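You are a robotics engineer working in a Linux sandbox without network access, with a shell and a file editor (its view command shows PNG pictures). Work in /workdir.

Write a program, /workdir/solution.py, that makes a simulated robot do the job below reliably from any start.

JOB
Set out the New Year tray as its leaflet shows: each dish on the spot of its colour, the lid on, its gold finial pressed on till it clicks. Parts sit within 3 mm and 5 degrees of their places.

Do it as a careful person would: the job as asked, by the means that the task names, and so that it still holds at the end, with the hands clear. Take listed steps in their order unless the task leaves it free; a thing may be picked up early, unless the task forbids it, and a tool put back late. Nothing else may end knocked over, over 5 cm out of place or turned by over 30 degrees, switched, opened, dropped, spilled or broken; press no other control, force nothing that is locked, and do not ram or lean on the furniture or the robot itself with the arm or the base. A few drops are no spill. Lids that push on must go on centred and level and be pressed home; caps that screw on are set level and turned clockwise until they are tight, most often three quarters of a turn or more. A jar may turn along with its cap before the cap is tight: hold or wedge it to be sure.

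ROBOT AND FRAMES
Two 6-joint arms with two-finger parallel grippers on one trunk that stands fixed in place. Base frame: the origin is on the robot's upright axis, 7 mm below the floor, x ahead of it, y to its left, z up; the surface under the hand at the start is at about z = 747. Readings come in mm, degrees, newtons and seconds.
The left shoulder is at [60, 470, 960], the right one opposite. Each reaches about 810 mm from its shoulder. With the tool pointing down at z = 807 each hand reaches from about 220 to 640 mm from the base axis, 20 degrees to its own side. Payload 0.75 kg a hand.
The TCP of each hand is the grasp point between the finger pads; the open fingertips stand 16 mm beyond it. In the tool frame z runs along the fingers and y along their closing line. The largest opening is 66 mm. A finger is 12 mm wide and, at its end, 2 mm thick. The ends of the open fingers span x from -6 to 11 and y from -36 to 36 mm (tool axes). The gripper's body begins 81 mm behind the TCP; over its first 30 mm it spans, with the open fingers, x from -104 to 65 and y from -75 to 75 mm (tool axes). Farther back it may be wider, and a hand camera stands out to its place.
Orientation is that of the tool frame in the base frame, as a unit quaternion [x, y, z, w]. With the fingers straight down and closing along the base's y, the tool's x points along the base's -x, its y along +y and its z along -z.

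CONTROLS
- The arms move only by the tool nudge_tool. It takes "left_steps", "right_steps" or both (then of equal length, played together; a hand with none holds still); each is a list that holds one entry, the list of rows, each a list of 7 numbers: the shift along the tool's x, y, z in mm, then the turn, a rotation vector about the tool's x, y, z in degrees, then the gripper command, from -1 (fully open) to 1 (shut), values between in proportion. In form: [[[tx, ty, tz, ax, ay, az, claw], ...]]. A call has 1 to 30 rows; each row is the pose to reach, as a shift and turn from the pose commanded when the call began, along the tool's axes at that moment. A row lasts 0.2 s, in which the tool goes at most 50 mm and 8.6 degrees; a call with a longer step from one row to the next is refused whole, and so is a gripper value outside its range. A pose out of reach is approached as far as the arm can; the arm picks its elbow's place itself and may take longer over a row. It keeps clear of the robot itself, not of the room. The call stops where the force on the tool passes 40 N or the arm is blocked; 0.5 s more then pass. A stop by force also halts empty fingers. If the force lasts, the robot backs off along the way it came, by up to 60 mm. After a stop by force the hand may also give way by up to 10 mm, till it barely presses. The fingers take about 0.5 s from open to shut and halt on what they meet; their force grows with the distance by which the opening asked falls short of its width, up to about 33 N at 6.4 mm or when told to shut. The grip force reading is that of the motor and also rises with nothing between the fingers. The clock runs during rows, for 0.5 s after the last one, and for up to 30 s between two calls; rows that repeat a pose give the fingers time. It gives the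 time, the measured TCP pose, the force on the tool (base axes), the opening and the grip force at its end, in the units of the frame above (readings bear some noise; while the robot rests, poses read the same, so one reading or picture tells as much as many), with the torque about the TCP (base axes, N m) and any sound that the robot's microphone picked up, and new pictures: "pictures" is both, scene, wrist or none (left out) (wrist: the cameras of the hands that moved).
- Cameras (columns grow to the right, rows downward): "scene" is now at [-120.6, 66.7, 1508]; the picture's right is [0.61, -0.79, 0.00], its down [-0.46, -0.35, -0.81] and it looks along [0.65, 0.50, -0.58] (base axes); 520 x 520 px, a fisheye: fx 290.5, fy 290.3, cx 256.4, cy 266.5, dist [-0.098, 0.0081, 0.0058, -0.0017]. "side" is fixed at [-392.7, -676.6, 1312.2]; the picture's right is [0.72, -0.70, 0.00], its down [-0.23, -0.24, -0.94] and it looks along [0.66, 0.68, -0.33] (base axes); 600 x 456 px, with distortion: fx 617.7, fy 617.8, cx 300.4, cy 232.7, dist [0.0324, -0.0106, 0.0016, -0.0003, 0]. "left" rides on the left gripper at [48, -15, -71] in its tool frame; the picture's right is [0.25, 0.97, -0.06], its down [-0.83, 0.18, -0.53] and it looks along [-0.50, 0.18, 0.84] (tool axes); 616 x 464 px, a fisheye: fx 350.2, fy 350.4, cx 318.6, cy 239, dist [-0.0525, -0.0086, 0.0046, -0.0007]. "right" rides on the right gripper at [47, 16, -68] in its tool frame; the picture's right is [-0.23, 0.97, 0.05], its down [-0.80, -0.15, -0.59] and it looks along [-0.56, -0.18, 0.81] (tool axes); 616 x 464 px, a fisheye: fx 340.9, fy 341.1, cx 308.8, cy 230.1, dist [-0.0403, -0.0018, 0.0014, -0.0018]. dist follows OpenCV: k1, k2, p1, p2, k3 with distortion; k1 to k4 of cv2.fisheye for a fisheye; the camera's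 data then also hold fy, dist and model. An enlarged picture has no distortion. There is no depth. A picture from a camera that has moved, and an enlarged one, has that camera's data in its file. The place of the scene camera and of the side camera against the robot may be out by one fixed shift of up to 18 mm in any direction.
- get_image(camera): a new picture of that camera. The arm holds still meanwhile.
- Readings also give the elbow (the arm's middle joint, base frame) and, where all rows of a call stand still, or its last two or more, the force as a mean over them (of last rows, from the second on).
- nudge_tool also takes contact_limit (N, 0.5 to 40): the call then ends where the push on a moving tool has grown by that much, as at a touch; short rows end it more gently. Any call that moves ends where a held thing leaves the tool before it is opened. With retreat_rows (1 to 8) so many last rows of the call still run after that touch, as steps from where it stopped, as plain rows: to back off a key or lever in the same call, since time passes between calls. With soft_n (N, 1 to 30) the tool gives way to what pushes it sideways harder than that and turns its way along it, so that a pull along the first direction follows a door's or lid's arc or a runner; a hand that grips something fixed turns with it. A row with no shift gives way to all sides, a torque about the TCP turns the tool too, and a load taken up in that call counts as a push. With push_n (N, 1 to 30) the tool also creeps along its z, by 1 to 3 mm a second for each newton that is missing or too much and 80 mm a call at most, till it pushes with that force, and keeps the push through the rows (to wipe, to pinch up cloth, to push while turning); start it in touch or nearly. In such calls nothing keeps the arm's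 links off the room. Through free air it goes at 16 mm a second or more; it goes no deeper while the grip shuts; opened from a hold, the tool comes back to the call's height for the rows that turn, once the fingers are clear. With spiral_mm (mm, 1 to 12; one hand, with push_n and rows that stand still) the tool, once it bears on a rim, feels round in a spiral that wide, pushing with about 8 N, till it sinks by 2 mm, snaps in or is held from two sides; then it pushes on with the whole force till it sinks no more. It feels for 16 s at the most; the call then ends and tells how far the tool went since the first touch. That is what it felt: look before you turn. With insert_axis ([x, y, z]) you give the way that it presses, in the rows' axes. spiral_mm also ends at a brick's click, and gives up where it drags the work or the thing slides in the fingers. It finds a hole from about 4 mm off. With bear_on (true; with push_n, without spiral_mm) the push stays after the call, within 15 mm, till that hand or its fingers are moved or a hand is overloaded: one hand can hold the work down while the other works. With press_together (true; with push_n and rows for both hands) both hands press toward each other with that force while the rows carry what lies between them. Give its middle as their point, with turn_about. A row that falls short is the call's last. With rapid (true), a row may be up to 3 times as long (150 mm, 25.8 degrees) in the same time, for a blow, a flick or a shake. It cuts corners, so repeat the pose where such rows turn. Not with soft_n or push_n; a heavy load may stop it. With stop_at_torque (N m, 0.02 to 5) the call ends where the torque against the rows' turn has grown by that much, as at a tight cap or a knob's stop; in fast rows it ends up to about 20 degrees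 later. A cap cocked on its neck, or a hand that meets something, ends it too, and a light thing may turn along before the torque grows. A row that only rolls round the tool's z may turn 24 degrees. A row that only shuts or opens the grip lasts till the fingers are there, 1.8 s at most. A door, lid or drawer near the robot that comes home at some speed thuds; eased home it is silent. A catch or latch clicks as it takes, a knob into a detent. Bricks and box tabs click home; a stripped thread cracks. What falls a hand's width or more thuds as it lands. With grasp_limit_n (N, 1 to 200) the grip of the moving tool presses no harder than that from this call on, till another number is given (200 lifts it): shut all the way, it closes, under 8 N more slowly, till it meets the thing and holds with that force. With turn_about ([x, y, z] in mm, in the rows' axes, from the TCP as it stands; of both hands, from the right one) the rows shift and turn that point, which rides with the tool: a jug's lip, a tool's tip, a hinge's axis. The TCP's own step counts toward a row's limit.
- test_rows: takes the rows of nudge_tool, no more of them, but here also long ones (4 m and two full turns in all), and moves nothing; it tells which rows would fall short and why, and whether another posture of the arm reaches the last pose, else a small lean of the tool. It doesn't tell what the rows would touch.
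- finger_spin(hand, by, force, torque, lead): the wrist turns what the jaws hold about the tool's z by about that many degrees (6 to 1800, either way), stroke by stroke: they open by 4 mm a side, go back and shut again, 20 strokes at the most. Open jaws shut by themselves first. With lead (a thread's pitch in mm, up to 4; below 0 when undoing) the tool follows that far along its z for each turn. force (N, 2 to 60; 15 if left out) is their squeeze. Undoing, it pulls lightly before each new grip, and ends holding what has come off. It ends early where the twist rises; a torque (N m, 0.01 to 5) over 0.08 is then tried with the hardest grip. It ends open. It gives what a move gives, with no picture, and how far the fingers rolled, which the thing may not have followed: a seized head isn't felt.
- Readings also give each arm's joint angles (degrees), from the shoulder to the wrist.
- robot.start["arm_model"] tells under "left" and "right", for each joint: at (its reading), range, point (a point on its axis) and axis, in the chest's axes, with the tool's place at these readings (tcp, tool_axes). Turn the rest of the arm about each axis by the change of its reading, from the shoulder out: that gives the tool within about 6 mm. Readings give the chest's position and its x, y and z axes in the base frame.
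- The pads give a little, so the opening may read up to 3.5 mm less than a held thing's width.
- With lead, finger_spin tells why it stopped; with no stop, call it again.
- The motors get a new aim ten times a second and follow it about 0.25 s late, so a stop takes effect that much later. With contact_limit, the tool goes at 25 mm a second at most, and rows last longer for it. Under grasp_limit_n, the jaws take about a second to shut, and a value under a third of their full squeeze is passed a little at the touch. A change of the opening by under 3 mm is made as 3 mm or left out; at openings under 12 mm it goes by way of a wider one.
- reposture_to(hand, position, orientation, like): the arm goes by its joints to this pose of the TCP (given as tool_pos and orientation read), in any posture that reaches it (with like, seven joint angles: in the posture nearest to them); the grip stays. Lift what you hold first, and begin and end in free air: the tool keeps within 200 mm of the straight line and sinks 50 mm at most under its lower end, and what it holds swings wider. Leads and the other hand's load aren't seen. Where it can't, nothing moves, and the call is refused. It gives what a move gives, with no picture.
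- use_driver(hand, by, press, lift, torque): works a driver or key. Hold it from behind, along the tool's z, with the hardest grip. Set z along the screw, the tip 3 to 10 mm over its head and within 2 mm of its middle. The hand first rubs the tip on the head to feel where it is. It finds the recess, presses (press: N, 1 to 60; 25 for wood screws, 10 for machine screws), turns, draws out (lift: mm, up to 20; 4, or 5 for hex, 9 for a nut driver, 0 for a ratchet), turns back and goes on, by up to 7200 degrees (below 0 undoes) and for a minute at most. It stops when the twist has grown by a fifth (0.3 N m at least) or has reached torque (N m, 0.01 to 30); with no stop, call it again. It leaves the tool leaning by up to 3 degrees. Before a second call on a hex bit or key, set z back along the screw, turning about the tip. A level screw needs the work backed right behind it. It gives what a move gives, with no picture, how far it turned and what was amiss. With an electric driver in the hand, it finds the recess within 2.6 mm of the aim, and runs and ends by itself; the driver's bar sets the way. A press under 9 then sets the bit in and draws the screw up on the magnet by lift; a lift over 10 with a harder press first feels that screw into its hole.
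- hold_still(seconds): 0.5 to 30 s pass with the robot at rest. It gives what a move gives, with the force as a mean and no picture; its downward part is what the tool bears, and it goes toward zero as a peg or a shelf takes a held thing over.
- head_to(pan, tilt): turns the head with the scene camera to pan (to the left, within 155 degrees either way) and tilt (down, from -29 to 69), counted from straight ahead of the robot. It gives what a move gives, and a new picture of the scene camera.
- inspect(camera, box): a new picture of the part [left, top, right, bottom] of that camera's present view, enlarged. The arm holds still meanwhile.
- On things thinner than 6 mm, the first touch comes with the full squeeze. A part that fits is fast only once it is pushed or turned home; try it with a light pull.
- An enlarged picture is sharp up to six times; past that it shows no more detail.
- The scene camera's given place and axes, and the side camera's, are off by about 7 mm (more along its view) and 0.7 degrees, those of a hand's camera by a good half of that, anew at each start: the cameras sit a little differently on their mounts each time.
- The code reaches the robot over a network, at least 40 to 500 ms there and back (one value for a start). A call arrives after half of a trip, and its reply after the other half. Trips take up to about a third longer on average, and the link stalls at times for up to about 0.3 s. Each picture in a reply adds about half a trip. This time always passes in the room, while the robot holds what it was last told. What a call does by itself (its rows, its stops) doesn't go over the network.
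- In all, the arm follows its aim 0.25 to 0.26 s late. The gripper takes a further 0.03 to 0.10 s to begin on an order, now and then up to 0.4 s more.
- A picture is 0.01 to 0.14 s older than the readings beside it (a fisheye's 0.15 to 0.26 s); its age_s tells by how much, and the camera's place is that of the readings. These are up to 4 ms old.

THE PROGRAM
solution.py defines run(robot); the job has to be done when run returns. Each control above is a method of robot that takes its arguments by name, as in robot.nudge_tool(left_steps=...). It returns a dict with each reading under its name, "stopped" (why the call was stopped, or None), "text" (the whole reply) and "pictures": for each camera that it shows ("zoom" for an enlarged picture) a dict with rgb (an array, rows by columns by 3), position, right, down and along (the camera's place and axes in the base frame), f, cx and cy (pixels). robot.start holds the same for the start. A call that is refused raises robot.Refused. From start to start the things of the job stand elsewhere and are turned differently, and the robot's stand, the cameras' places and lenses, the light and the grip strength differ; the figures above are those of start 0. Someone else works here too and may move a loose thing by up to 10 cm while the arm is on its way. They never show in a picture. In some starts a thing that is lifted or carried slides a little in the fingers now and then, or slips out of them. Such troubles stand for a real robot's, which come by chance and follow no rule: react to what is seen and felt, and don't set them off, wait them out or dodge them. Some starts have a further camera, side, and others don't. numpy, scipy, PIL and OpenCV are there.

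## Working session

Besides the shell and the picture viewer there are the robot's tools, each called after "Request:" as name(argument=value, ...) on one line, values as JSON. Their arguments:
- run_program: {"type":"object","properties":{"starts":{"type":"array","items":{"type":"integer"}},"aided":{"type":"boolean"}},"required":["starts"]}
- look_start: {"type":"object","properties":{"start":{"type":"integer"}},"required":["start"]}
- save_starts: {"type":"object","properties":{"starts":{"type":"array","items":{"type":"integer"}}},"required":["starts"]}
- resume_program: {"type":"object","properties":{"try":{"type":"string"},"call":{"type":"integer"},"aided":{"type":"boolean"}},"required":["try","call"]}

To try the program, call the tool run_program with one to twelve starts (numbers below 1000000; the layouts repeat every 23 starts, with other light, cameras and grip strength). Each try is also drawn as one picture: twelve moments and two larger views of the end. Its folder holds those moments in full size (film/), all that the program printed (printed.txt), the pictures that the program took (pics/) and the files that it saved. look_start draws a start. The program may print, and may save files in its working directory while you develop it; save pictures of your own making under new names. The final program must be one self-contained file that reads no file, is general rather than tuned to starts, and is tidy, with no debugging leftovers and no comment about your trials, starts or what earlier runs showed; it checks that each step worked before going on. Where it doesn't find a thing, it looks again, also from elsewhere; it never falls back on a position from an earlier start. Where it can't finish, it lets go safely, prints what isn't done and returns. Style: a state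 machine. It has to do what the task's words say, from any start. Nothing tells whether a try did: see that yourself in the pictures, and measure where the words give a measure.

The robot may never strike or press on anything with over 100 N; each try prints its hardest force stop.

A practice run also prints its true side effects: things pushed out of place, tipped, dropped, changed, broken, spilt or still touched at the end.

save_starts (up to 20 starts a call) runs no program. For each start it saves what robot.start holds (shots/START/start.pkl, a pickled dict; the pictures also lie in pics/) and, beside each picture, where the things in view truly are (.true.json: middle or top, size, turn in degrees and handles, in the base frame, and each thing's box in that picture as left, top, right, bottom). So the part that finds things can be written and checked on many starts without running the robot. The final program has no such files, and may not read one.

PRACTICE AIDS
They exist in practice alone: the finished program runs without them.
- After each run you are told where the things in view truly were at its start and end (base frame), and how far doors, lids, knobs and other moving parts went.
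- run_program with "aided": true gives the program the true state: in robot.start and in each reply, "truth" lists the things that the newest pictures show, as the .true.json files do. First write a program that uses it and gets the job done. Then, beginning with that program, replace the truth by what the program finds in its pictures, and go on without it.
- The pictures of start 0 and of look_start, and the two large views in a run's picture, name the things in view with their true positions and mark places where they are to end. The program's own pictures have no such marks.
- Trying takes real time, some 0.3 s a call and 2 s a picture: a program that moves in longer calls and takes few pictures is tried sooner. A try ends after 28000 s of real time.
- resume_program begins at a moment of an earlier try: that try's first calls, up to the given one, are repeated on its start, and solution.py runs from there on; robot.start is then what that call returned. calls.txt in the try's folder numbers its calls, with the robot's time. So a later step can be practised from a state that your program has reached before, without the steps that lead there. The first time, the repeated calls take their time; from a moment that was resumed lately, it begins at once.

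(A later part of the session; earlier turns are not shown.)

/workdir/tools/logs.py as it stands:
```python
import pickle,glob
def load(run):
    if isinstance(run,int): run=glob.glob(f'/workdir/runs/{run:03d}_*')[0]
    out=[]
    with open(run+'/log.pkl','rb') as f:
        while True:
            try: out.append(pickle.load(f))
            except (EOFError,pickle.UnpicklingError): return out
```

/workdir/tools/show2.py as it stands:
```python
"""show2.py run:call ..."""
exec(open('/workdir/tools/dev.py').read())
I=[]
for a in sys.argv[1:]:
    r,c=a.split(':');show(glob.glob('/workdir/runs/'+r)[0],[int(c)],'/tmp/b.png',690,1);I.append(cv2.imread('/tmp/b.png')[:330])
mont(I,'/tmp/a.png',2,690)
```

Request:
run_program(starts=[19,3,21,35,37,1,7,13], aided=true)

```text
start 19: the program ran to its end; ended at 1943 s after 895 calls; force stops 0; side effects: none; picture: runs/027_start19/film.png
truly, at the start (base frame, mm): new year tray middle [570.0, 164.0, 768.0], turned -98.0 degrees; candy cup middle [535.0, -112.0, 774.0], turned 50.0 degrees; peanut roll dish middle [633.0, -21.0, 774.0], turned -40.0 degrees; roast peanut dish middle [412.0, -26.0, 774.0], turned 180.0 degrees; sesame ball dish middle [602.0, -223.0, 774.0], turned -10.0 degrees; green pea dish middle [563.0, 5.0, 774.0], turned -119.0 degrees; peanut roll dish middle [507.0, -192.0, 774.0], turned 55.0 degrees; roast peanut dish middle [611.0, -123.0, 774.0], turned -81.0 degrees; sesame ball dish middle [404.0, -187.0, 774.0], turned -6.0 degrees; green pea dish middle [429.0, -108.0, 774.0], turned 127.0 degrees; window lid middle [574.0, 395.0, 785.0], turned -16.0 degrees; lid finial middle [419.0, 273.0, 771.0], turned -175.0 degrees; new year tray board middle [547.0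, 132.0, 751.0], turned -95.0 degrees
truly, at the end (base frame, mm): new year tray middle [570.0, 163.0, 768.0], turned -99.0 degrees; candy cup middle [571.0, 163.0, 782.0], turned 78.0 degrees; peanut roll dish middle [560.0, 98.0, 782.0], turned -98.0 degrees; roast peanut dish middle [531.0, 216.0, 782.0], turned 126.0 degrees; sesame ball dish middle [634.0, 153.0, 782.0], turned -8.0 degrees; green pea dish middle [624.0, 201.0, 782.0], turned 36.0 degrees; peanut roll dish middle [580.0, 228.0, 782.0], turned 81.0 degrees; roast peanut dish middle [608.0, 110.0, 782.0], turned -54.0 degrees; sesame ball dish middle [505.0, 173.0, 782.0], turned 171.0 degrees; green pea dish middle [517.0, 124.0, 782.0], turned -144.0 degrees; window lid middle [568.0, 273.0, 811.0], turned -37.0 degrees; lid finial middle [419.0, 273.0, 771.0], turned -175.0 degrees
Not done: yellow dish, lid, finial

start 3: the program ran to its end; ended at 1722 s after 743 calls; force stops 0; side effects: none; picture: runs/027_start3/film.png
truly, at the start (base frame, mm): new year tray middle [447.0, 362.0, 756.0], turned -84.0 degrees; candy cup middle [423.0, 116.0, 762.0], turned 12.0 degrees; peanut roll dish middle [546.0, 171.0, 762.0], turned 150.0 degrees; roast peanut dish middle [296.0, -22.0, 762.0], turned -79.0 degrees; sesame ball dish middle [541.0, 81.0, 762.0], turned 111.0 degrees; green pea dish middle [559.0, -19.0, 762.0], turned 15.0 degrees; peanut roll dish middle [260.0, 336.0, 762.0], turned -16.0 degrees; roast peanut dish middle [311.0, 99.0, 762.0], turned 69.0 degrees; sesame ball dish middle [280.0, 231.0, 762.0], turned -23.0 degrees; green pea dish middle [453.0, 3.0, 762.0], turned 76.0 degrees; window lid middle [365.0, 686.0, 773.0], turned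 -61.0 degrees; lid finial middle [244.0, 445.0, 759.0], turned -94.0 degrees; new year tray board middle [418.0, 333.0, 739.0], turned -85.0 degrees
truly, at the end (base frame, mm): new year tray middle [448.0, 362.0, 756.0], turned -84.0 degrees; candy cup middle [447.0, 362.0, 770.0], turned 39.0 degrees; peanut roll dish middle [454.0, 297.0, 769.0], turned -84.0 degrees; roast peanut dish middle [499.0, 321.0, 769.0], turned -38.0 degrees; sesame ball dish middle [383.0, 354.0, 769.0], turned -173.0 degrees; green pea dish middle [489.0, 412.0, 769.0], turned 52.0 degrees; peanut roll dish middle [441.0, 426.0, 769.0], turned 96.0 degrees; roast peanut dish middle [397.0, 402.0, 769.0], turned 142.0 degrees; sesame ball dish middle [511.0, 369.0, 769.0], turned 6.0 degrees; green pea dish middle [407.0, 312.0, 769.0], turned -129.0 degrees; window lid middle [419.0, 467.0, 798.0], turned -95.0 degrees; lid finial middle [244.0, 445.0, 759.0], turned -94.0 degrees
Not done: yellow dish, lid, finial

start 21: the program ran to its end; ended at 854 s after 483 calls; force stops 0; side effects: none; picture: runs/027_start21/film.png
truly, at the start (base frame, mm): new year tray middle [466.0, 171.0, 761.0], turned -79.0 degrees; candy cup middle [441.0, -69.0, 767.0], turned 173.0 degrees; peanut roll dish middle [513.0, -69.0, 767.0], turned 63.0 degrees; roast peanut dish middle [291.0, -139.0, 767.0], turned -116.0 degrees; sesame ball dish middle [431.0, -162.0, 767.0], turned 108.0 degrees; green pea dish middle [312.0, -64.0, 767.0], turned -82.0 degrees; peanut roll dish middle [532.0, 18.0, 767.0], turned 179.0 degrees; roast peanut dish middle [443.0, 15.0, 767.0], turned -122.0 degrees; sesame ball dish middle [317.0, 23.0, 767.0], turned -93.0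 degrees; green pea dish middle [563.0, -164.0, 767.0], turned 170.0 degrees; window lid middle [467.0, 518.0, 778.0], turned 93.0 degrees; lid finial middle [606.0, 408.0, 765.0], turned 109.0 degrees; new year tray board middle [455.0, 179.0, 745.0], turned -96.0 degrees
truly, at the end (base frame, mm): new year tray middle [467.0, 173.0, 761.0], turned -79.0 degrees; candy cup middle [466.0, 173.0, 775.0], turned 126.0 degrees; peanut roll dish middle [478.0, 113.0, 774.0], turned -80.0 degrees; roast peanut dish middle [517.0, 138.0, 775.0], turned -34.0 degrees; sesame ball dish middle [407.0, 161.0, 774.0], turned -169.0 degrees; green pea dish middle [463.0, 167.0, 806.0], turned 28.0 degrees; peanut roll dish middle [456.0, 233.0, 774.0], turned 101.0 degrees; roast peanut dish middle [416.0, 208.0, 774.0], turned 146.0 degrees; sesame ball dish middle [527.0, 183.0, 774.0], turned 10.0 degrees; green pea dish middle [563.0, -164.0, 767.0], turned 170.0 degrees; window lid middle [412.0, 413.0, 778.0], turned 84.0 degrees; lid finial middle [606.0, 408.0, 765.0], turned 109.0 degrees
Not done: cup, yellow dish, lid, finial

start 35: the program ran to its end; ended at 979 s after 569 calls; force stops 0; side effects: none; picture: runs/027_start35/film.png
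truly, at the start (base frame, mm): new year tray middle [477.0, 296.0, 755.0], turned -94.0 degrees; candy cup middle [442.0, 51.0, 761.0], turned -97.0 degrees; peanut roll dish middle [340.0, -53.0, 761.0], turned -81.0 degrees; roast peanut dish middle [479.0, 113.0, 761.0], turned 0.0 degrees; sesame ball dish middle [354.0, 45.0, 761.0], turned 47.0 degrees; green pea dish middle [570.0, 16.0, 761.0], turned -85.0 degrees; peanut roll dish middle [453.0, -57.0, 761.0], turned -121.0 degrees; roast peanut dish middle [578.0, 108.0, 761.0], turned 13.0 degrees; sesame ball dish middle [354.0, 155.0, 761.0], turned 141.0 degrees; green pea dish middle [537.0, -95.0, 761.0], turned 86.0 degrees; window lid middle [533.0, 654.0, 774.0], turned -143.0 degrees; lid finial middle [319.0, 252.0, 759.0], turned 38.0 degrees; new year tray board middle [468.0, 280.0, 737.0], turned -93.0 degrees
truly, at the end (base frame, mm): new year tray middle [477.0, 296.0, 755.0], turned -94.0 degrees; candy cup middle [476.0, 296.0, 770.0], turned -44.0 degrees; peanut roll dish middle [472.0, 226.0, 770.0], turned -94.0 degrees; roast peanut dish middle [523.0, 243.0, 770.0], turned -49.0 degrees; sesame ball dish middle [546.0, 291.0, 770.0], turned -4.0 degrees; green pea dish middle [529.0, 342.0, 770.0], turned 41.0 degrees; peanut roll dish middle [483.0, 366.0, 770.0], turned 86.0 degrees; roast peanut dish middle [432.0, 349.0, 770.0], turned 131.0 degrees; sesame ball dish middle [408.0, 302.0, 770.0], turned 175.0 degrees; green pea dish middle [423.0, 251.0, 770.0], turned -139.0 degrees; window lid middle [477.0, 296.0, 782.0], turned 160.0 degrees; lid finial middle [221.0, -30.0, 61.0], turned -130.0 degrees
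Not done: finial

start 37: the program ran to its end; ended at 862 s after 496 calls; force stops 0; side effects: none; picture: runs/027_start37/film.png
truly, at the start (base frame, mm): new year tray middle [466.0, 280.0, 754.0], turned -92.0 degrees; candy cup middle [442.0, 38.0, 759.0], turned -33.0 degrees; peanut roll dish middle [319.0, 137.0, 759.0], turned -144.0 degrees; roast peanut dish middle [448.0, -60.0, 759.0], turned 156.0 degrees; sesame ball dish middle [527.0, 112.0, 759.0], turned -48.0 degrees; green pea dish middle [294.0, -81.0, 759.0], turned 67.0 degrees; peanut roll dish middle [547.0, 29.0, 759.0], turned 25.0 degrees; roast peanut dish middle [552.0, -99.0, 759.0], turned 167.0 degrees; sesame ball dish middle [426.0, 120.0, 759.0], turned -73.0 degrees; green pea dish middle [317.0, 37.0, 759.0], turned -71.0 degrees; window lid middle [478.0, 522.0, 771.0], turned 60.0 degrees; lid finial middle [327.0, 550.0, 757.0], turned 2.0 degrees; new year tray board middle [446.0, 276.0, 737.0], turned -94.0 degrees; new year tray leaflet middle [738.0, 245.0, 864.0], turned -96.0 degrees
truly, at the end (base frame, mm): new year tray middle [468.0, 280.0, 754.0], turned -93.0 degrees; candy cup middle [467.0, 280.0, 768.0], turned 23.0 degrees; peanut roll dish middle [465.0, 218.0, 767.0], turned -92.0 degrees; roast peanut dish middle [510.0, 235.0, 767.0], turned -47.0 degrees; sesame ball dish middle [531.0, 277.0, 767.0], turned -3.0 degrees; green pea dish middle [294.0, -81.0, 759.0], turned 67.0 degrees; peanut roll dish middle [471.0, 344.0, 767.0], turned 87.0 degrees; roast peanut dish middle [425.0, 328.0, 767.0], turned 133.0 degrees; sesame ball dish middle [506.0, 233.0, 798.0], turned -47.0 degrees; green pea dish middle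 [317.0, 37.0, 759.0], turned -71.0 degrees; window lid middle [478.0, 522.0, 771.0], turned 60.0 degrees; lid finial middle [327.0, 550.0, 757.0], turned 2.0 degrees
Not done: blue dish, yellow dish, lid, finial

start 1: the program ran to its end; ended at 1113 s after 687 calls; force stops 0; side effects: none; picture: runs/027_start1/film.png
truly, at the start (base frame, mm): new year tray middle [471.0, 164.0, 767.0], turned -80.0 degrees; candy cup middle [450.0, -99.0, 773.0], turned 152.0 degrees; peanut roll dish middle [342.0, -16.0, 773.0], turned 72.0 degrees; roast peanut dish middle [549.0, -117.0, 773.0], turned 134.0 degrees; sesame ball dish middle [415.0, -222.0, 773.0], turned 146.0 degrees; green pea dish middle [473.0, -24.0, 773.0], turned 31.0 degrees; peanut roll dish middle [562.0, -25.0, 773.0], turned 39.0 degrees; roast peanut dish middle [310.0, -221.0, 773.0], turned 2.0 degrees; sesame ball dish middle [563.0, -209.0, 773.0], turned -79.0 degrees; green pea dish middle [346.0, -96.0, 773.0], turned -4.0 degrees; window lid middle [478.0, 417.0, 785.0], turned -164.0 degrees; lid finial middle [307.0, 365.0, 771.0], turned -75.0 degrees; new year tray board middle [464.0, 151.0, 750.0], turned -92.0 degrees
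truly, at the end (base frame, mm): new year tray middle [470.0, 165.0, 767.0], turned -80.0 degrees; candy cup middle [469.0, 166.0, 782.0], turned 139.0 degrees; peanut roll dish middle [459.0, 232.0, 782.0], turned 100.0 degrees; roast peanut dish middle [415.0, 205.0, 782.0], turned 144.0 degrees; sesame ball dish middle [404.0, 154.0, 782.0], turned -170.0 degrees; green pea dish middle [430.0, 110.0, 782.0], turned -125.0 degrees; peanut roll dish middle [481.0, 100.0, 782.0], turned -80.0 degrees; roast peanut dish middle [526.0, 127.0, 782.0], turned -36.0 degrees; sesame ball dish middle [536.0, 177.0, 782.0], turned 9.0 degrees; green pea dish middle [509.0, 220.0, 782.0], turned 55.0 degrees; window lid middle [470.0, 166.0, 793.0], turned 156.0 degrees; lid finial middle [470.0, 166.0, 825.0], turned -84.0 degrees

start 7: the program ran to its end; ended at 708 s after 401 calls; force stops 0; side effects: none; picture: runs/027_start7/film.png
truly, at the start (base frame, mm): new year tray middle [486.0, 277.0, 771.0], turned -82.0 degrees; candy cup middle [440.0, -21.0, 777.0], turned -36.0 degrees; peanut roll dish middle [435.0, 83.0, 777.0], turned 85.0 degrees; roast peanut dish middle [331.0, -2.0, 777.0], turned -49.0 degrees; sesame ball dish middle [574.0, 94.0, 777.0], turned -54.0 degrees; green pea dish middle [465.0, -97.0, 777.0], turned 77.0 degrees; peanut roll dish middle [547.0, -120.0, 777.0], turned 12.0 degrees; roast peanut dish middle [345.0, -106.0, 777.0], turned 96.0 degrees; sesame ball dish middle [550.0, -32.0, 777.0], turned 125.0 degrees; green pea dish middle [299.0, 78.0, 777.0], turned 1.0 degrees; window lid middle [499.0, 516.0, 789.0], turned -111.0 degrees; lid finial middle [340.0, 342.0, 775.0], turned 175.0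 degrees; new year tray board middle [463.0, 235.0, 754.0], turned -92.0 degrees; new year tray leaflet middle [762.0, 264.0, 880.0], turned -88.0 degrees
truly, at the end (base frame, mm): new year tray middle [486.0, 276.0, 771.0], turned -82.0 degrees; candy cup middle [486.0, 276.0, 786.0], turned 36.0 degrees; peanut roll dish middle [476.0, 344.0, 786.0], turned 98.0 degrees; roast peanut dish middle [540.0, 236.0, 786.0], turned -37.0 degrees; sesame ball dish middle [612.0, 201.0, 793.0], turned 62.0 degrees; green pea dish middle [465.0, -97.0, 777.0], turned 77.0 degrees; peanut roll dish middle [495.0, 209.0, 786.0], turned -82.0 degrees; roast peanut dish middle [430.0, 318.0, 786.0], turned 143.0 degrees; sesame ball dish middle [418.0, 267.0, 786.0], turned -172.0 degrees; green pea dish middle [299.0, 78.0, 777.0], turned 1.0 degrees; window lid middle [499.0, 516.0, 789.0], turned -111.0 degrees; lid finial middle [340.0, 342.0, 775.0], turned 175.0 degrees
Not done: blue dish, yellow dish, lid, finial

start 13: the program ran to its end; ended at 1843 s after 842 calls; force stops 0; side effects: none; picture: runs/027_start13/film.png
truly, at the start (base frame, mm): new year tray middle [500.0, 182.0, 759.0], turned -89.0 degrees; candy cup middle [487.0, 0.0, 765.0], turned 56.0 degrees; peanut roll dish middle [356.0, 8.0, 765.0], turned 18.0 degrees; roast peanut dish middle [567.0, -38.0, 765.0], turned -10.0 degrees; sesame ball dish middle [574.0, -210.0, 765.0], turned 11.0 degrees; green pea dish middle [543.0, -110.0, 765.0], turned -164.0 degrees; peanut roll dish middle [299.0, -208.0, 765.0], turned -62.0 degrees; roast peanut dish middle [461.0, -207.0, 765.0], turned 100.0 degrees; sesame ball dish middle [336.0, 158.0, 765.0],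 turned 42.0 degrees; green pea dish middle [326.0, -77.0, 765.0], turned 101.0 degrees; window lid middle [511.0, 503.0, 776.0], turned 92.0 degrees; lid finial middle [356.0, 380.0, 762.0], turned 51.0 degrees; new year tray board middle [481.0, 148.0, 742.0], turned -94.0 degrees
truly, at the end (base frame, mm): new year tray middle [497.0, 185.0, 759.0], turned -89.0 degrees; candy cup middle [497.0, 184.0, 773.0], turned 133.0 degrees; peanut roll dish middle [495.0, 250.0, 773.0], turned 91.0 degrees; roast peanut dish middle [544.0, 140.0, 773.0], turned -43.0 degrees; sesame ball dish middle [561.0, 186.0, 773.0], turned 1.0 degrees; green pea dish middle [542.0, 232.0, 773.0], turned 46.0 degrees; peanut roll dish middle [498.0, 120.0, 773.0], turned -88.0 degrees; roast peanut dish middle [450.0, 230.0, 773.0], turned 136.0 degrees; sesame ball dish middle [432.0, 183.0, 773.0], turned -178.0 degrees; green pea dish middle [452.0, 137.0, 773.0], turned -134.0 degrees; window lid middle [500.0, 255.0, 804.0], turned 61.0 degrees; lid finial middle [356.0, 380.0, 762.0], turned 51.0 degrees
Not done: blue dish, lid, finial
```

```bash
cd /workdir && export OMP_NUM_THREADS=1 OPENBLAS_NUM_THREADS=1 && python tools/audit.py 027 30 2>&1 | grep -v tilts: | cut -c1-1100
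```

```text
== 027_start1 DONE worst 2.4 green dish, yaw 1, tilt 0; F (17, 681, 'press finial') moves 24
   by: #109 lid moved 41 in retrieve green dish
   #57 DROP cup 83 mm short; #103 DROP green dish 22 mm short; #240 DROP white dish 123 mm short; #375 DROP blue dish 66 mm short; #600 DROP lid 8 mm short; #647 DROP finial 82 mm short
== 027_start13 NOT DONE worst 246.2 finial, yaw 1, tilt 16; F (13, 357, 'lower blue dish') moves 19
   #33 DROP cup 106 mm short; #81 DROP green dish 7 mm short; #222 DROP white dish 85 mm short; #396 approach: blue dish has been moved; #443 DROP yellow dish 60 mm short; #556 DROP lid 43 mm short; #596 choose: blue dish is not to be seen; #631 choose: blue dish is not to be seen; #666 choose: blue dish is not to be seen; #701 choose: blue dish is not to be seen; #736 choose: blue dish is not to be seen; #771 choose: blue dish is not to be seen; #806 choose: blue dish is not to be seen; #841 choose: blue dish is not to be seen
== 027_start19 NOT DONE worst 194.1 finial, yaw 1, tilt 14; F (12, 68, 'press cup') moves 21
   #107 approach: green dish is not where it was; #213 DROP white dish 44 mm short; #229 approach: white dish has been moved; #439 release: blue dish does not sit in its place; #609 DROP lid 86 mm short; #649 choose: yellow dish is not to be seen; #684 choose: yellow dish is not to be seen; #719 choose: yellow dish is not to be seen; #754 choose: yellow dish is not to be seen; #789 choose: yellow dish is not to be seen; #824 choose: yellow dish is not to be seen; #859 choose: yellow dish is not to be seen; #894 choose: yellow dish is not to be seen
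== 027_start21 NOT DONE worst 314.3 yellow dish, yaw 66, tilt 0; F (13, 65, 'press cup') moves 15
   #32 DROP cup 8 mm short; #79 DROP green dish 110 mm short; #277 approach: blue dish is not where it was; #396 DROP yellow dish 59 mm short; #412 approach: cup has been moved; #447 choose: cup cannot be taken; #453 choose: cup cannot be taken; #459 choose: cup cannot be taken; #465 choose: cup cannot be taken; #471 choose: cup cannot be taken; #477 choose: cup cannot be taken; #483 choose: cup cannot be taken
== 027_start3 NOT DONE worst 226.2 finial, yaw 1, tilt 15; F (11, 45, 'press cup') moves 16
   by: #191 white dish moved 137 in grasp green dish
   #59 DROP green dish 98 mm short; #132 DROP white dish 23 mm short; #148 approach: white dish has been moved; #158 approach: white dish is not where it was; #217 approach: white dish is not where it was; #292 DROP blue dish 8 mm short; #465 DROP lid 86 mm short; #505 choose: yellow dish is not to be seen; #536 choose: yellow dish cannot be taken; #571 choose: yellow dish is not to be seen; #606 choose: yellow dish is not to be seen; #641 choose: yellow dish is not to be seen; #676 choose: yellow dish is not to be seen; #707 choose: yellow dish cannot be taken; #742 choose: yellow dish is not to be seen
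== 027_start35 NOT DONE worst 859.9 finial, yaw 1, tilt 180; F (16, 451, 'lower lid') moves 21
   #136 DROP white dish 68 mm short; #414 DROP lid 44 mm short; #469 DROP finial 103 mm short; #482 approach: finial is not where it was; #493 approach: finial is not where it was; #503 approach: finial is not where it was; #523 approach: finial is not where it was; #536 approach: finial has been moved; #548 approach: finial has been moved; #558 approach: finial has been moved; #568 approach: finial is not where it was
== 027_start37 NOT DONE worst 460.6 yellow dish, yaw 67, tilt 23; F (21, 327, 'lower white dish') moves 19
   #32 DROP cup 43 mm short; #209 DROP white dish 86 mm short; #355 DROP blue dish 63 mm short; #370 approach: blue dish has been moved; #417 approach: blue dish has been moved; #426 approach: blue dish has been moved; #436 approach: blue dish has been moved; #447 approach: blue dish has been moved; #456 approach: blue dish has been moved; #466 approach: blue dish has been moved; #477 approach: blue dish has been moved; #486 approach: blue dish has been moved; #495 approach: blue dish has been moved
== 027_start7 NOT DONE worst 432.8 yellow dish, yaw 54, tilt 90; F (12, 45, 'press cup') moves 10
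   #146 DROP white dish 43 mm short; #257 DROP blue dish 64 mm short; #353 choose: blue dish cannot be taken; #359 choose: blue dish cannot be taken; #365 choose: blue dish cannot be taken; #371 choose: blue dish cannot be taken; #377 choose: blue dish cannot be taken; #383 choose: blue dish cannot be taken; #389 choose: blue dish cannot be taken; #395 choose: blue dish cannot be taken; #401 choose: blue dish cannot be taken
```

```bash
cd /workdir && export OMP_NUM_THREADS=1 OPENBLAS_NUM_THREADS=1 && cat tools/seg.sh; tools/seg.sh 027_start37 355 450 'settle\|held\|OFF' 190 | head -70; echo; tools/seg.sh 026_start10 244 282 'settle\|held\|OFF' 190;  echo; tools/seg.sh 027_start3 132 170 'settle\|held\|OFF' 190
```

```text
#!/bin/sh
# seg.sh run a b [exclude]
awk -v a=$2 -v b=$3 '{if(match($0,/[#\[][0-9]+ /)&&RSTART<8){n=substr($0,RSTART+1,RLENGTH-2)+0}} n>=a&&n<=b' /workdir/runs/$1/trace.txt | grep -vE "${4:-zzzz}" | sed 's/^ *//; s/ moved .*//' | cut -c1-${5:-125}
#355 held m0.95 n145 change [0.4 0.1 0.1 0.1 -0.6 0.5] gap 1.9
#355 carry
Setback in carry: INJECTED drop of the blue dish 63 mm short
#359 recover
#359 retrieve
trace ['blue dish'] -> []
#361 survey
trace ['blue dish'] -> [('blue dish', '483.1 223.2 818.5', 25, 0.69)]
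discover: was missing {} now {} []
#368 choose
MOVE blue dish by left from [476.4 221.8 803.6] to [525.7 272.5 753.4] placing True lean 0 site [-4.1 21.0 23.1]
#368 approach
#370 sight blue dish ok m0.93 n188 sur [17.5 4.9 -20.6 0.7 -2.6 -0.2]
Setback in approach: the blue dish has been moved
#370 recover
#370 survey
discover: was missing {} now {} []
#377 choose
MOVE blue dish by left from [522.1 107.6 745.8] to [525.8 272.6 753.4] placing True lean 13 site [4.4 24.5 24.0]
#377 approach
#380 sight blue dish ok m0.84 n263 sur [-0.9 -1.3 -0.0 -0.5 -0.5 0.2]
#380 grasp
#383 settle 3 calls left 0.6 [-0.4 -0.5 0.6 0.0 -0.3 -0.3]
#384 sight blue dish ok m0.85 n243 sur [0.6 -0.6 -0.4 -0.5 -0.3 -0.4]
#386 lift
#388 held m0.88 n195 change [0.1 0.3 0.0 -0.0 -1.1 0.4] gap 1.9
#388 carry
#391 held m0.86 n195 change [-0.1 0.1 -0.0 0.1 -0.4 0.2] gap 1.9
#391 sight tray ok m0.64 n551 sur [1.0 1.1 -2.3 0.5 0.3 -0.3]
#391 OFF [-0.5 -0.1 69.2 -0.1 -0.3 0.1]
#391 lower
#392 settle 1 calls left 0.7 [-0.7 0.4 1.2 0.1 -0.3 0.0]
#393 held m0.90 n193 change [0.0 0.1 0.1 0.2 -0.1 -0.1] gap 1.9
#393 sight tray ok m0.65 n578 sur [-0.6 0.2 -0.6 0.3 0.1 -0.4]
#393 OFF [0.5 0.3 37.4 -0.1 -0.3 0.3]
#395 settle 2 calls left 0.8 [0.3 0.6 -0.5 0.2 -0.2 0.0]
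#396 held m0.80 n180 change [-0.2 -0.0 0.1 -0.0 0.4 0.0] gap 1.9
#396 sight tray ok m0.69 n502 sur [-0.4 1.6 -1.9 0.8 0.1 -0.3]
#396 OFF [1.0 0.1 17.0 -0.2 0.3 0.2]
#397 settle 1 calls left 0.8 [0.0 0.6 -1.3 0.1 0.1 -0.1]
#398 held m0.79 n179 change [-0.1 -0.1 0.1 -0.2 0.6 -0.0] gap 1.9
#398 sight tray ok m0.71 n522 sur [0.3 0.7 -1.0 0.6 0.0 -0.1]
#398 OFF [0.2 0.3 15.8 -0.1 0.7 0.1]
#402 settle 4 calls left 0.7 [-0.0 0.9 -0.2 -0.3 -0.0 -0.1]
#403 held m0.78 n170 change [0.0 -0.1 0.0 -0.1 0.3 -0.0] gap 1.9
#403 sight tray ok m0.70 n494 sur [-0.3 0.7 -0.9 0.7 0.1 -0.0]
#403 OFF [0.6 0.2 10.8 -0.5 0.3 0.1]
#405 held m0.60 n153 change [0.4 0.1 -0.0 0.2 -0.6 -0.3] gap 1.9
#405 sight tray ok m0.68 n458 sur [0.1 0.5 -0.3 0.5 0.4 0.1]
#405 OFF [0.6 -1.4 1.4 -0.4 -0.8 0.3]
#406 bear F [-1.2 0.1 8.0] at [537.1 294.4 790.8] None
#407 held m0.61 n150 change [0.1 0.1 0.0 0.1 -0.1 -0.2] gap 1.9
#407 sight tray ok m0.68 n453 sur [-0.1 0.0 -0.1 0.3 0.5 0.1]
#407 OFF [0.7 -1.4 1.2 -0.5 -1.1 0.3]
#408 bear F [-0.5 -0.4 13.5] at [537.2 294.4 790.7] None
#409 held m0.62 n148 change [0.0 0.1 0.1 0.0 0.1 -0.2] gap 1.9
#409 sight tray ok m0.69 n453 sur [-0.0 0.2 -0.6 0.3 0.3 0.0]
#409 OFF [0.7 -1.5 1.4 -0.7 -1.2 0.5]
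#409 release
#414 sight tray ok m0.67 n553 sur [0.0 -0.0 -1.1 0.5 0.5 0.2]
=> blue dish PLACED [1.0 -0.9 0.1 -0.0 -0.0 -0.1] m0.86
#414 choose
MOVE blue dish by left from [506.3 231.5 770.6] to [398.5 278.8 753.4] placing True lean 13 site [-3.2 -21.4 24.0]
#414 approach
#417 sight blue dish ok m0.90 n166 sur [-12.8 -3.7 15.7 1.9 0.8 -0.3]
Setback in approach: the blue dish has been moved
#417 recover
#417 survey
discover: was missing {} now {} []
#424 choose

#246 sight white dish ok m0.77 n219 sur [-3.5 0.2 9.5 -0.7 -1.1 0.5]
#246 grasp
#249 settle 3 calls left 1.2 [1.0 -0.7 0.2 -0.6 0.5 -0.1]
#250 sight white dish ok m0.85 n224 sur [-2.3 1.5 2.4 0.6 0.7 0.0]
Setback in grasp: the white dish has been moved
#250 recover
#250 survey
discover: was missing {} now {} []
#257 choose
MOVE white dish by right from [677.1 -215.1 740.2] to [400.0 140.0 752.2] placing False lean 36 site [31.6 -6.5 27.6]
#257 approach
#260 sight white dish ok m0.86 n220 sur [-5.9 1.7 10.5 0.0 0.1 -0.1]
Setback in approach: the white dish has been moved
#260 recover
#260 survey
discover: was missing {} now {} []
#267 choose
MOVE white dish by right from [677.2 -215.1 740.2] to [400.0 140.0 752.2] placing False lean 36 site [31.6 -6.5 27.6]
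#267 approach
#270 sight white dish ok m0.86 n215 sur [-6.0 1.7 10.6 0.0 0.1 -0.0]
Setback in approach: the white dish has been moved
#270 recover
#271 survey
discover: was missing {} now {} []
#277 choose
#277 take_bearings
#279 sight tray ok m0.61 n320 sur [7.8 25.8 37.5 3.8 -4.1 0.8]
#279 approach
#282 sight white dish ok m0.71 n215 sur [-1.7 0.9 6.9 -0.1 0.3 -0.9]
#282 grasp

#132 held m0.89 n177 change [-0.0 0.3 -0.0 0.2 0.1 0.4] gap 2.0
#132 carry
Setback in carry: INJECTED drop of the white dish 23 mm short
#136 recover
#136 retrieve
trace ['white dish'] -> [('white dish', '470.7 290.9 802.2', 0, 0.86)]
#138 survey
discover: was missing {} now {} []
#145 choose
MOVE white dish by left from [500.2 305.9 753.8] to [490.3 324.2 753.8] placing True lean 0 site [29.6 -8.7 23.5]
#145 approach
#148 sight white dish ok m0.72 n200 sur [-33.6 -17.4 32.4 -3.8 6.6 0.5]
Setback in approach: the white dish has been moved
#148 recover
#148 survey
discover: was missing {} now {} []
#155 choose
MOVE white dish by left from [502.2 304.9 753.8] to [490.4 324.2 753.8] placing True lean 0 site [29.6 8.7 23.5]
#155 approach
#158 sight white dish FAIL m0.75 n117 sur [4.2 44.8 -1.6 -0.0 0.2 46.3]
Setback in approach: the white dish is not where it was
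#158 recover
#159 survey
trace ['white dish'] -> [('white dish', '502.5 305.1 770.5', 0, 0.68)]
trace ['green dish'] -> []
discover: was missing {('dish', 'green'): 1} now {('dish', 'green'): 1} []
trace ['green dish'] -> []
trace ['green dish'] -> []
discover: was missing {('dish', 'green'): 1} now {('dish', 'green'): 1} []
trace ['green dish'] -> []
trace ['green dish'] -> []
discover: was missing {('dish', 'green'): 1} now {('dish', 'green'): 1} []
```

```bash
cd /workdir && export OMP_NUM_THREADS=1 OPENBLAS_NUM_THREADS=1 && tools/seg.sh 027_start35 469 570 'settle|held|OFF|recover|survey|choose|approach$' 170 | head -40; tools/seg.sh 027_start1 647 662 'settle|held|OFF|recover|survey|choose|approach$' 170; grep -h -A1 "retrieve" runs/027*/trace.txt | grep trace | sed 's/.*trace //' | cut -c1-90 | awk '{printf "%s; ", $0}' | sed "s/'[0-9. -]*', //g; s/[][(')]//g"; python tools/show2.py 027_start35:471 027_start35:482 027_start35:536 027_start1:649 027_start7:259 027_start37:361
```

```text
[469 nudge_tool] heard: thud
Setback in carry: INJECTED drop of the finial 103 mm short
#470 retrieve
trace ['finial'] -> []
trace ['finial'] -> [('finial', '395.5 237.0 820.3', 75, 0.61)]
discover: was missing {} now {} []
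MOVE finial by left from [381.6 231.9 816.2] to [467.8 283.8 800.9] placing True lean 16 site [-1.5 -0.9 18.9]
#482 sight finial FAIL m0.45 n32 sur [-1.5 -8.2 7.6 -0.8 -0.1 2.8]
Setback in approach: the finial is not where it was
#482 retrieve
trace ['finial'] -> [('finial', '415.0 250.3 807.9', 50, 0.61)]
discover: was missing {} now {} []
MOVE finial by left from [398.4 237.7 800.9] to [467.9 283.8 800.9] placing True lean 0 site [-0.0 0.0 17.8]
#493 sight finial FAIL m0.59 n52 sur [53.6 45.0 1.3 0.1 -0.1 0.0]
Setback in approach: the finial is not where it was
trace ['finial'] -> []
trace ['finial'] -> []
discover: was missing {('finial', ''): 1} now {} [('finial', '439.4 -163.0 745.8', 52)]
MOVE finial by right from [439.4 -163.0 745.8] to [290.0 60.0 745.3] placing False lean 24 site [1.3 2.2 19.4]
#503 sight finial FAIL m0.37 n40 sur [-2.5 -10.0 12.4 0.5 -1.0 -0.7]
Setback in approach: the finial is not where it was
#503 retrieve
trace ['finial'] -> []
trace ['finial'] -> []
trace ['finial'] -> []
discover: was missing {('finial', ''): 1} now {('finial', ''): 1} []
trace ['finial'] -> []
trace ['finial'] -> []
discover: was missing {('finial', ''): 1} now {} [('finial', '442.2 -161.8 745.9', 53)]
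MOVE finial by right from [442.2 -161.8 745.9] to [290.0 60.0 745.3] placing False lean 36 site [3.4 1.9 20.2]
#523 sight finial FAIL m0.56 n51 sur [3.0 -11.8 -15.3 -1.6 3.3 2.3]
Setback in approach: the finial is not where it was
#523 retrieve
trace ['finial'] -> [('finial', '392.2 -174.3 744.9', 82, 0.63)]
trace ['finial'] -> []
discover: was missing {('finial', ''): 1} now {} [('finial', '433.1 -251.7 745.8', 52)]
MOVE finial by right from [433.1 -251.7 745.8] to [330.0 60.0 745.3] placing False lean 16 site [0.9 1.5 18.9]
#536 sight finial ok m0.69 n47 sur [-57.3 83.6 16.4 -37.0 -32.9 44.5]
Setback in approach: the finial has been moved
trace ['finial'] -> []
#647 carry
Setback in carry: INJECTED drop of the finial 82 mm short
#651 retrieve
trace ['finial'] -> [('finial', '397.7 243.6 822.1', 0, 0.78)]
discover: was missing {} now {} []
MOVE finial by left from [397.7 243.6 807.1] to [464.6 164.2 807.1] placing True lean 0 site [-0.0 0.0 16.9]
#662 sight finial ok m0.94 n52 sur [0.1 0.5 0.6 0.2 0.0 -0.0]
#662 grasp
cup -> cup, 10, 0.73; green dish -> green dish, 21, 0.83; white dish -> white dish, 0, 0.78; blue dish -> ; lid -> lid, 15, 0.64; finial -> finial, 0, 0.78; cup -> ; green dish -> green dish, 8, 0.77; white dish -> white dish, 26, 0.79; yellow dish -> ; lid -> lid, 16, 0.66; green dish -> ; white dish -> ; lid -> ; cup -> ; green dish -> ; blue dish -> ; yellow dish -> ; green dish -> ; white dish -> white dish, 0, 0.86; white dish -> ; blue dish -> blue dish, 35, 0.76; lid -> lid, 14, 0.63; white dish -> ; lid -> ; finial -> ; finial -> finial, 50, 0.61; finial -> ; finial -> finial, 82, 0.63; cup -> cup, 9, 0.81; white dish -> white dish, 14, 0.9; blue dish -> ; white dish -> ; blue dish -> ; Traceback (most recent call last):
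  File "/workdir/tools/show2.py", line 5, in <module>
    r,c=a.split(':');show(glob.glob('/workdir/runs/'+r)[0],[int(c)],'/tmp/b.png',690,1);I.append(cv2.imread('/tmp/b.png')[:330])
                     ~~~~^^^^^^^^^^^^^^^^^^^^^^^^^^^^^^^^^^^^^^^^^^^^^^^^^^^^^^^^^^^^^^
  File "<string>", line 51, in show
  File "/workdir/tools/mont.py", line 5, in mont
    H=max(i.shape[0] for i in ims);W=max(i.shape[1] for i in ims)
ValueError: max() iterable argument is empty
```

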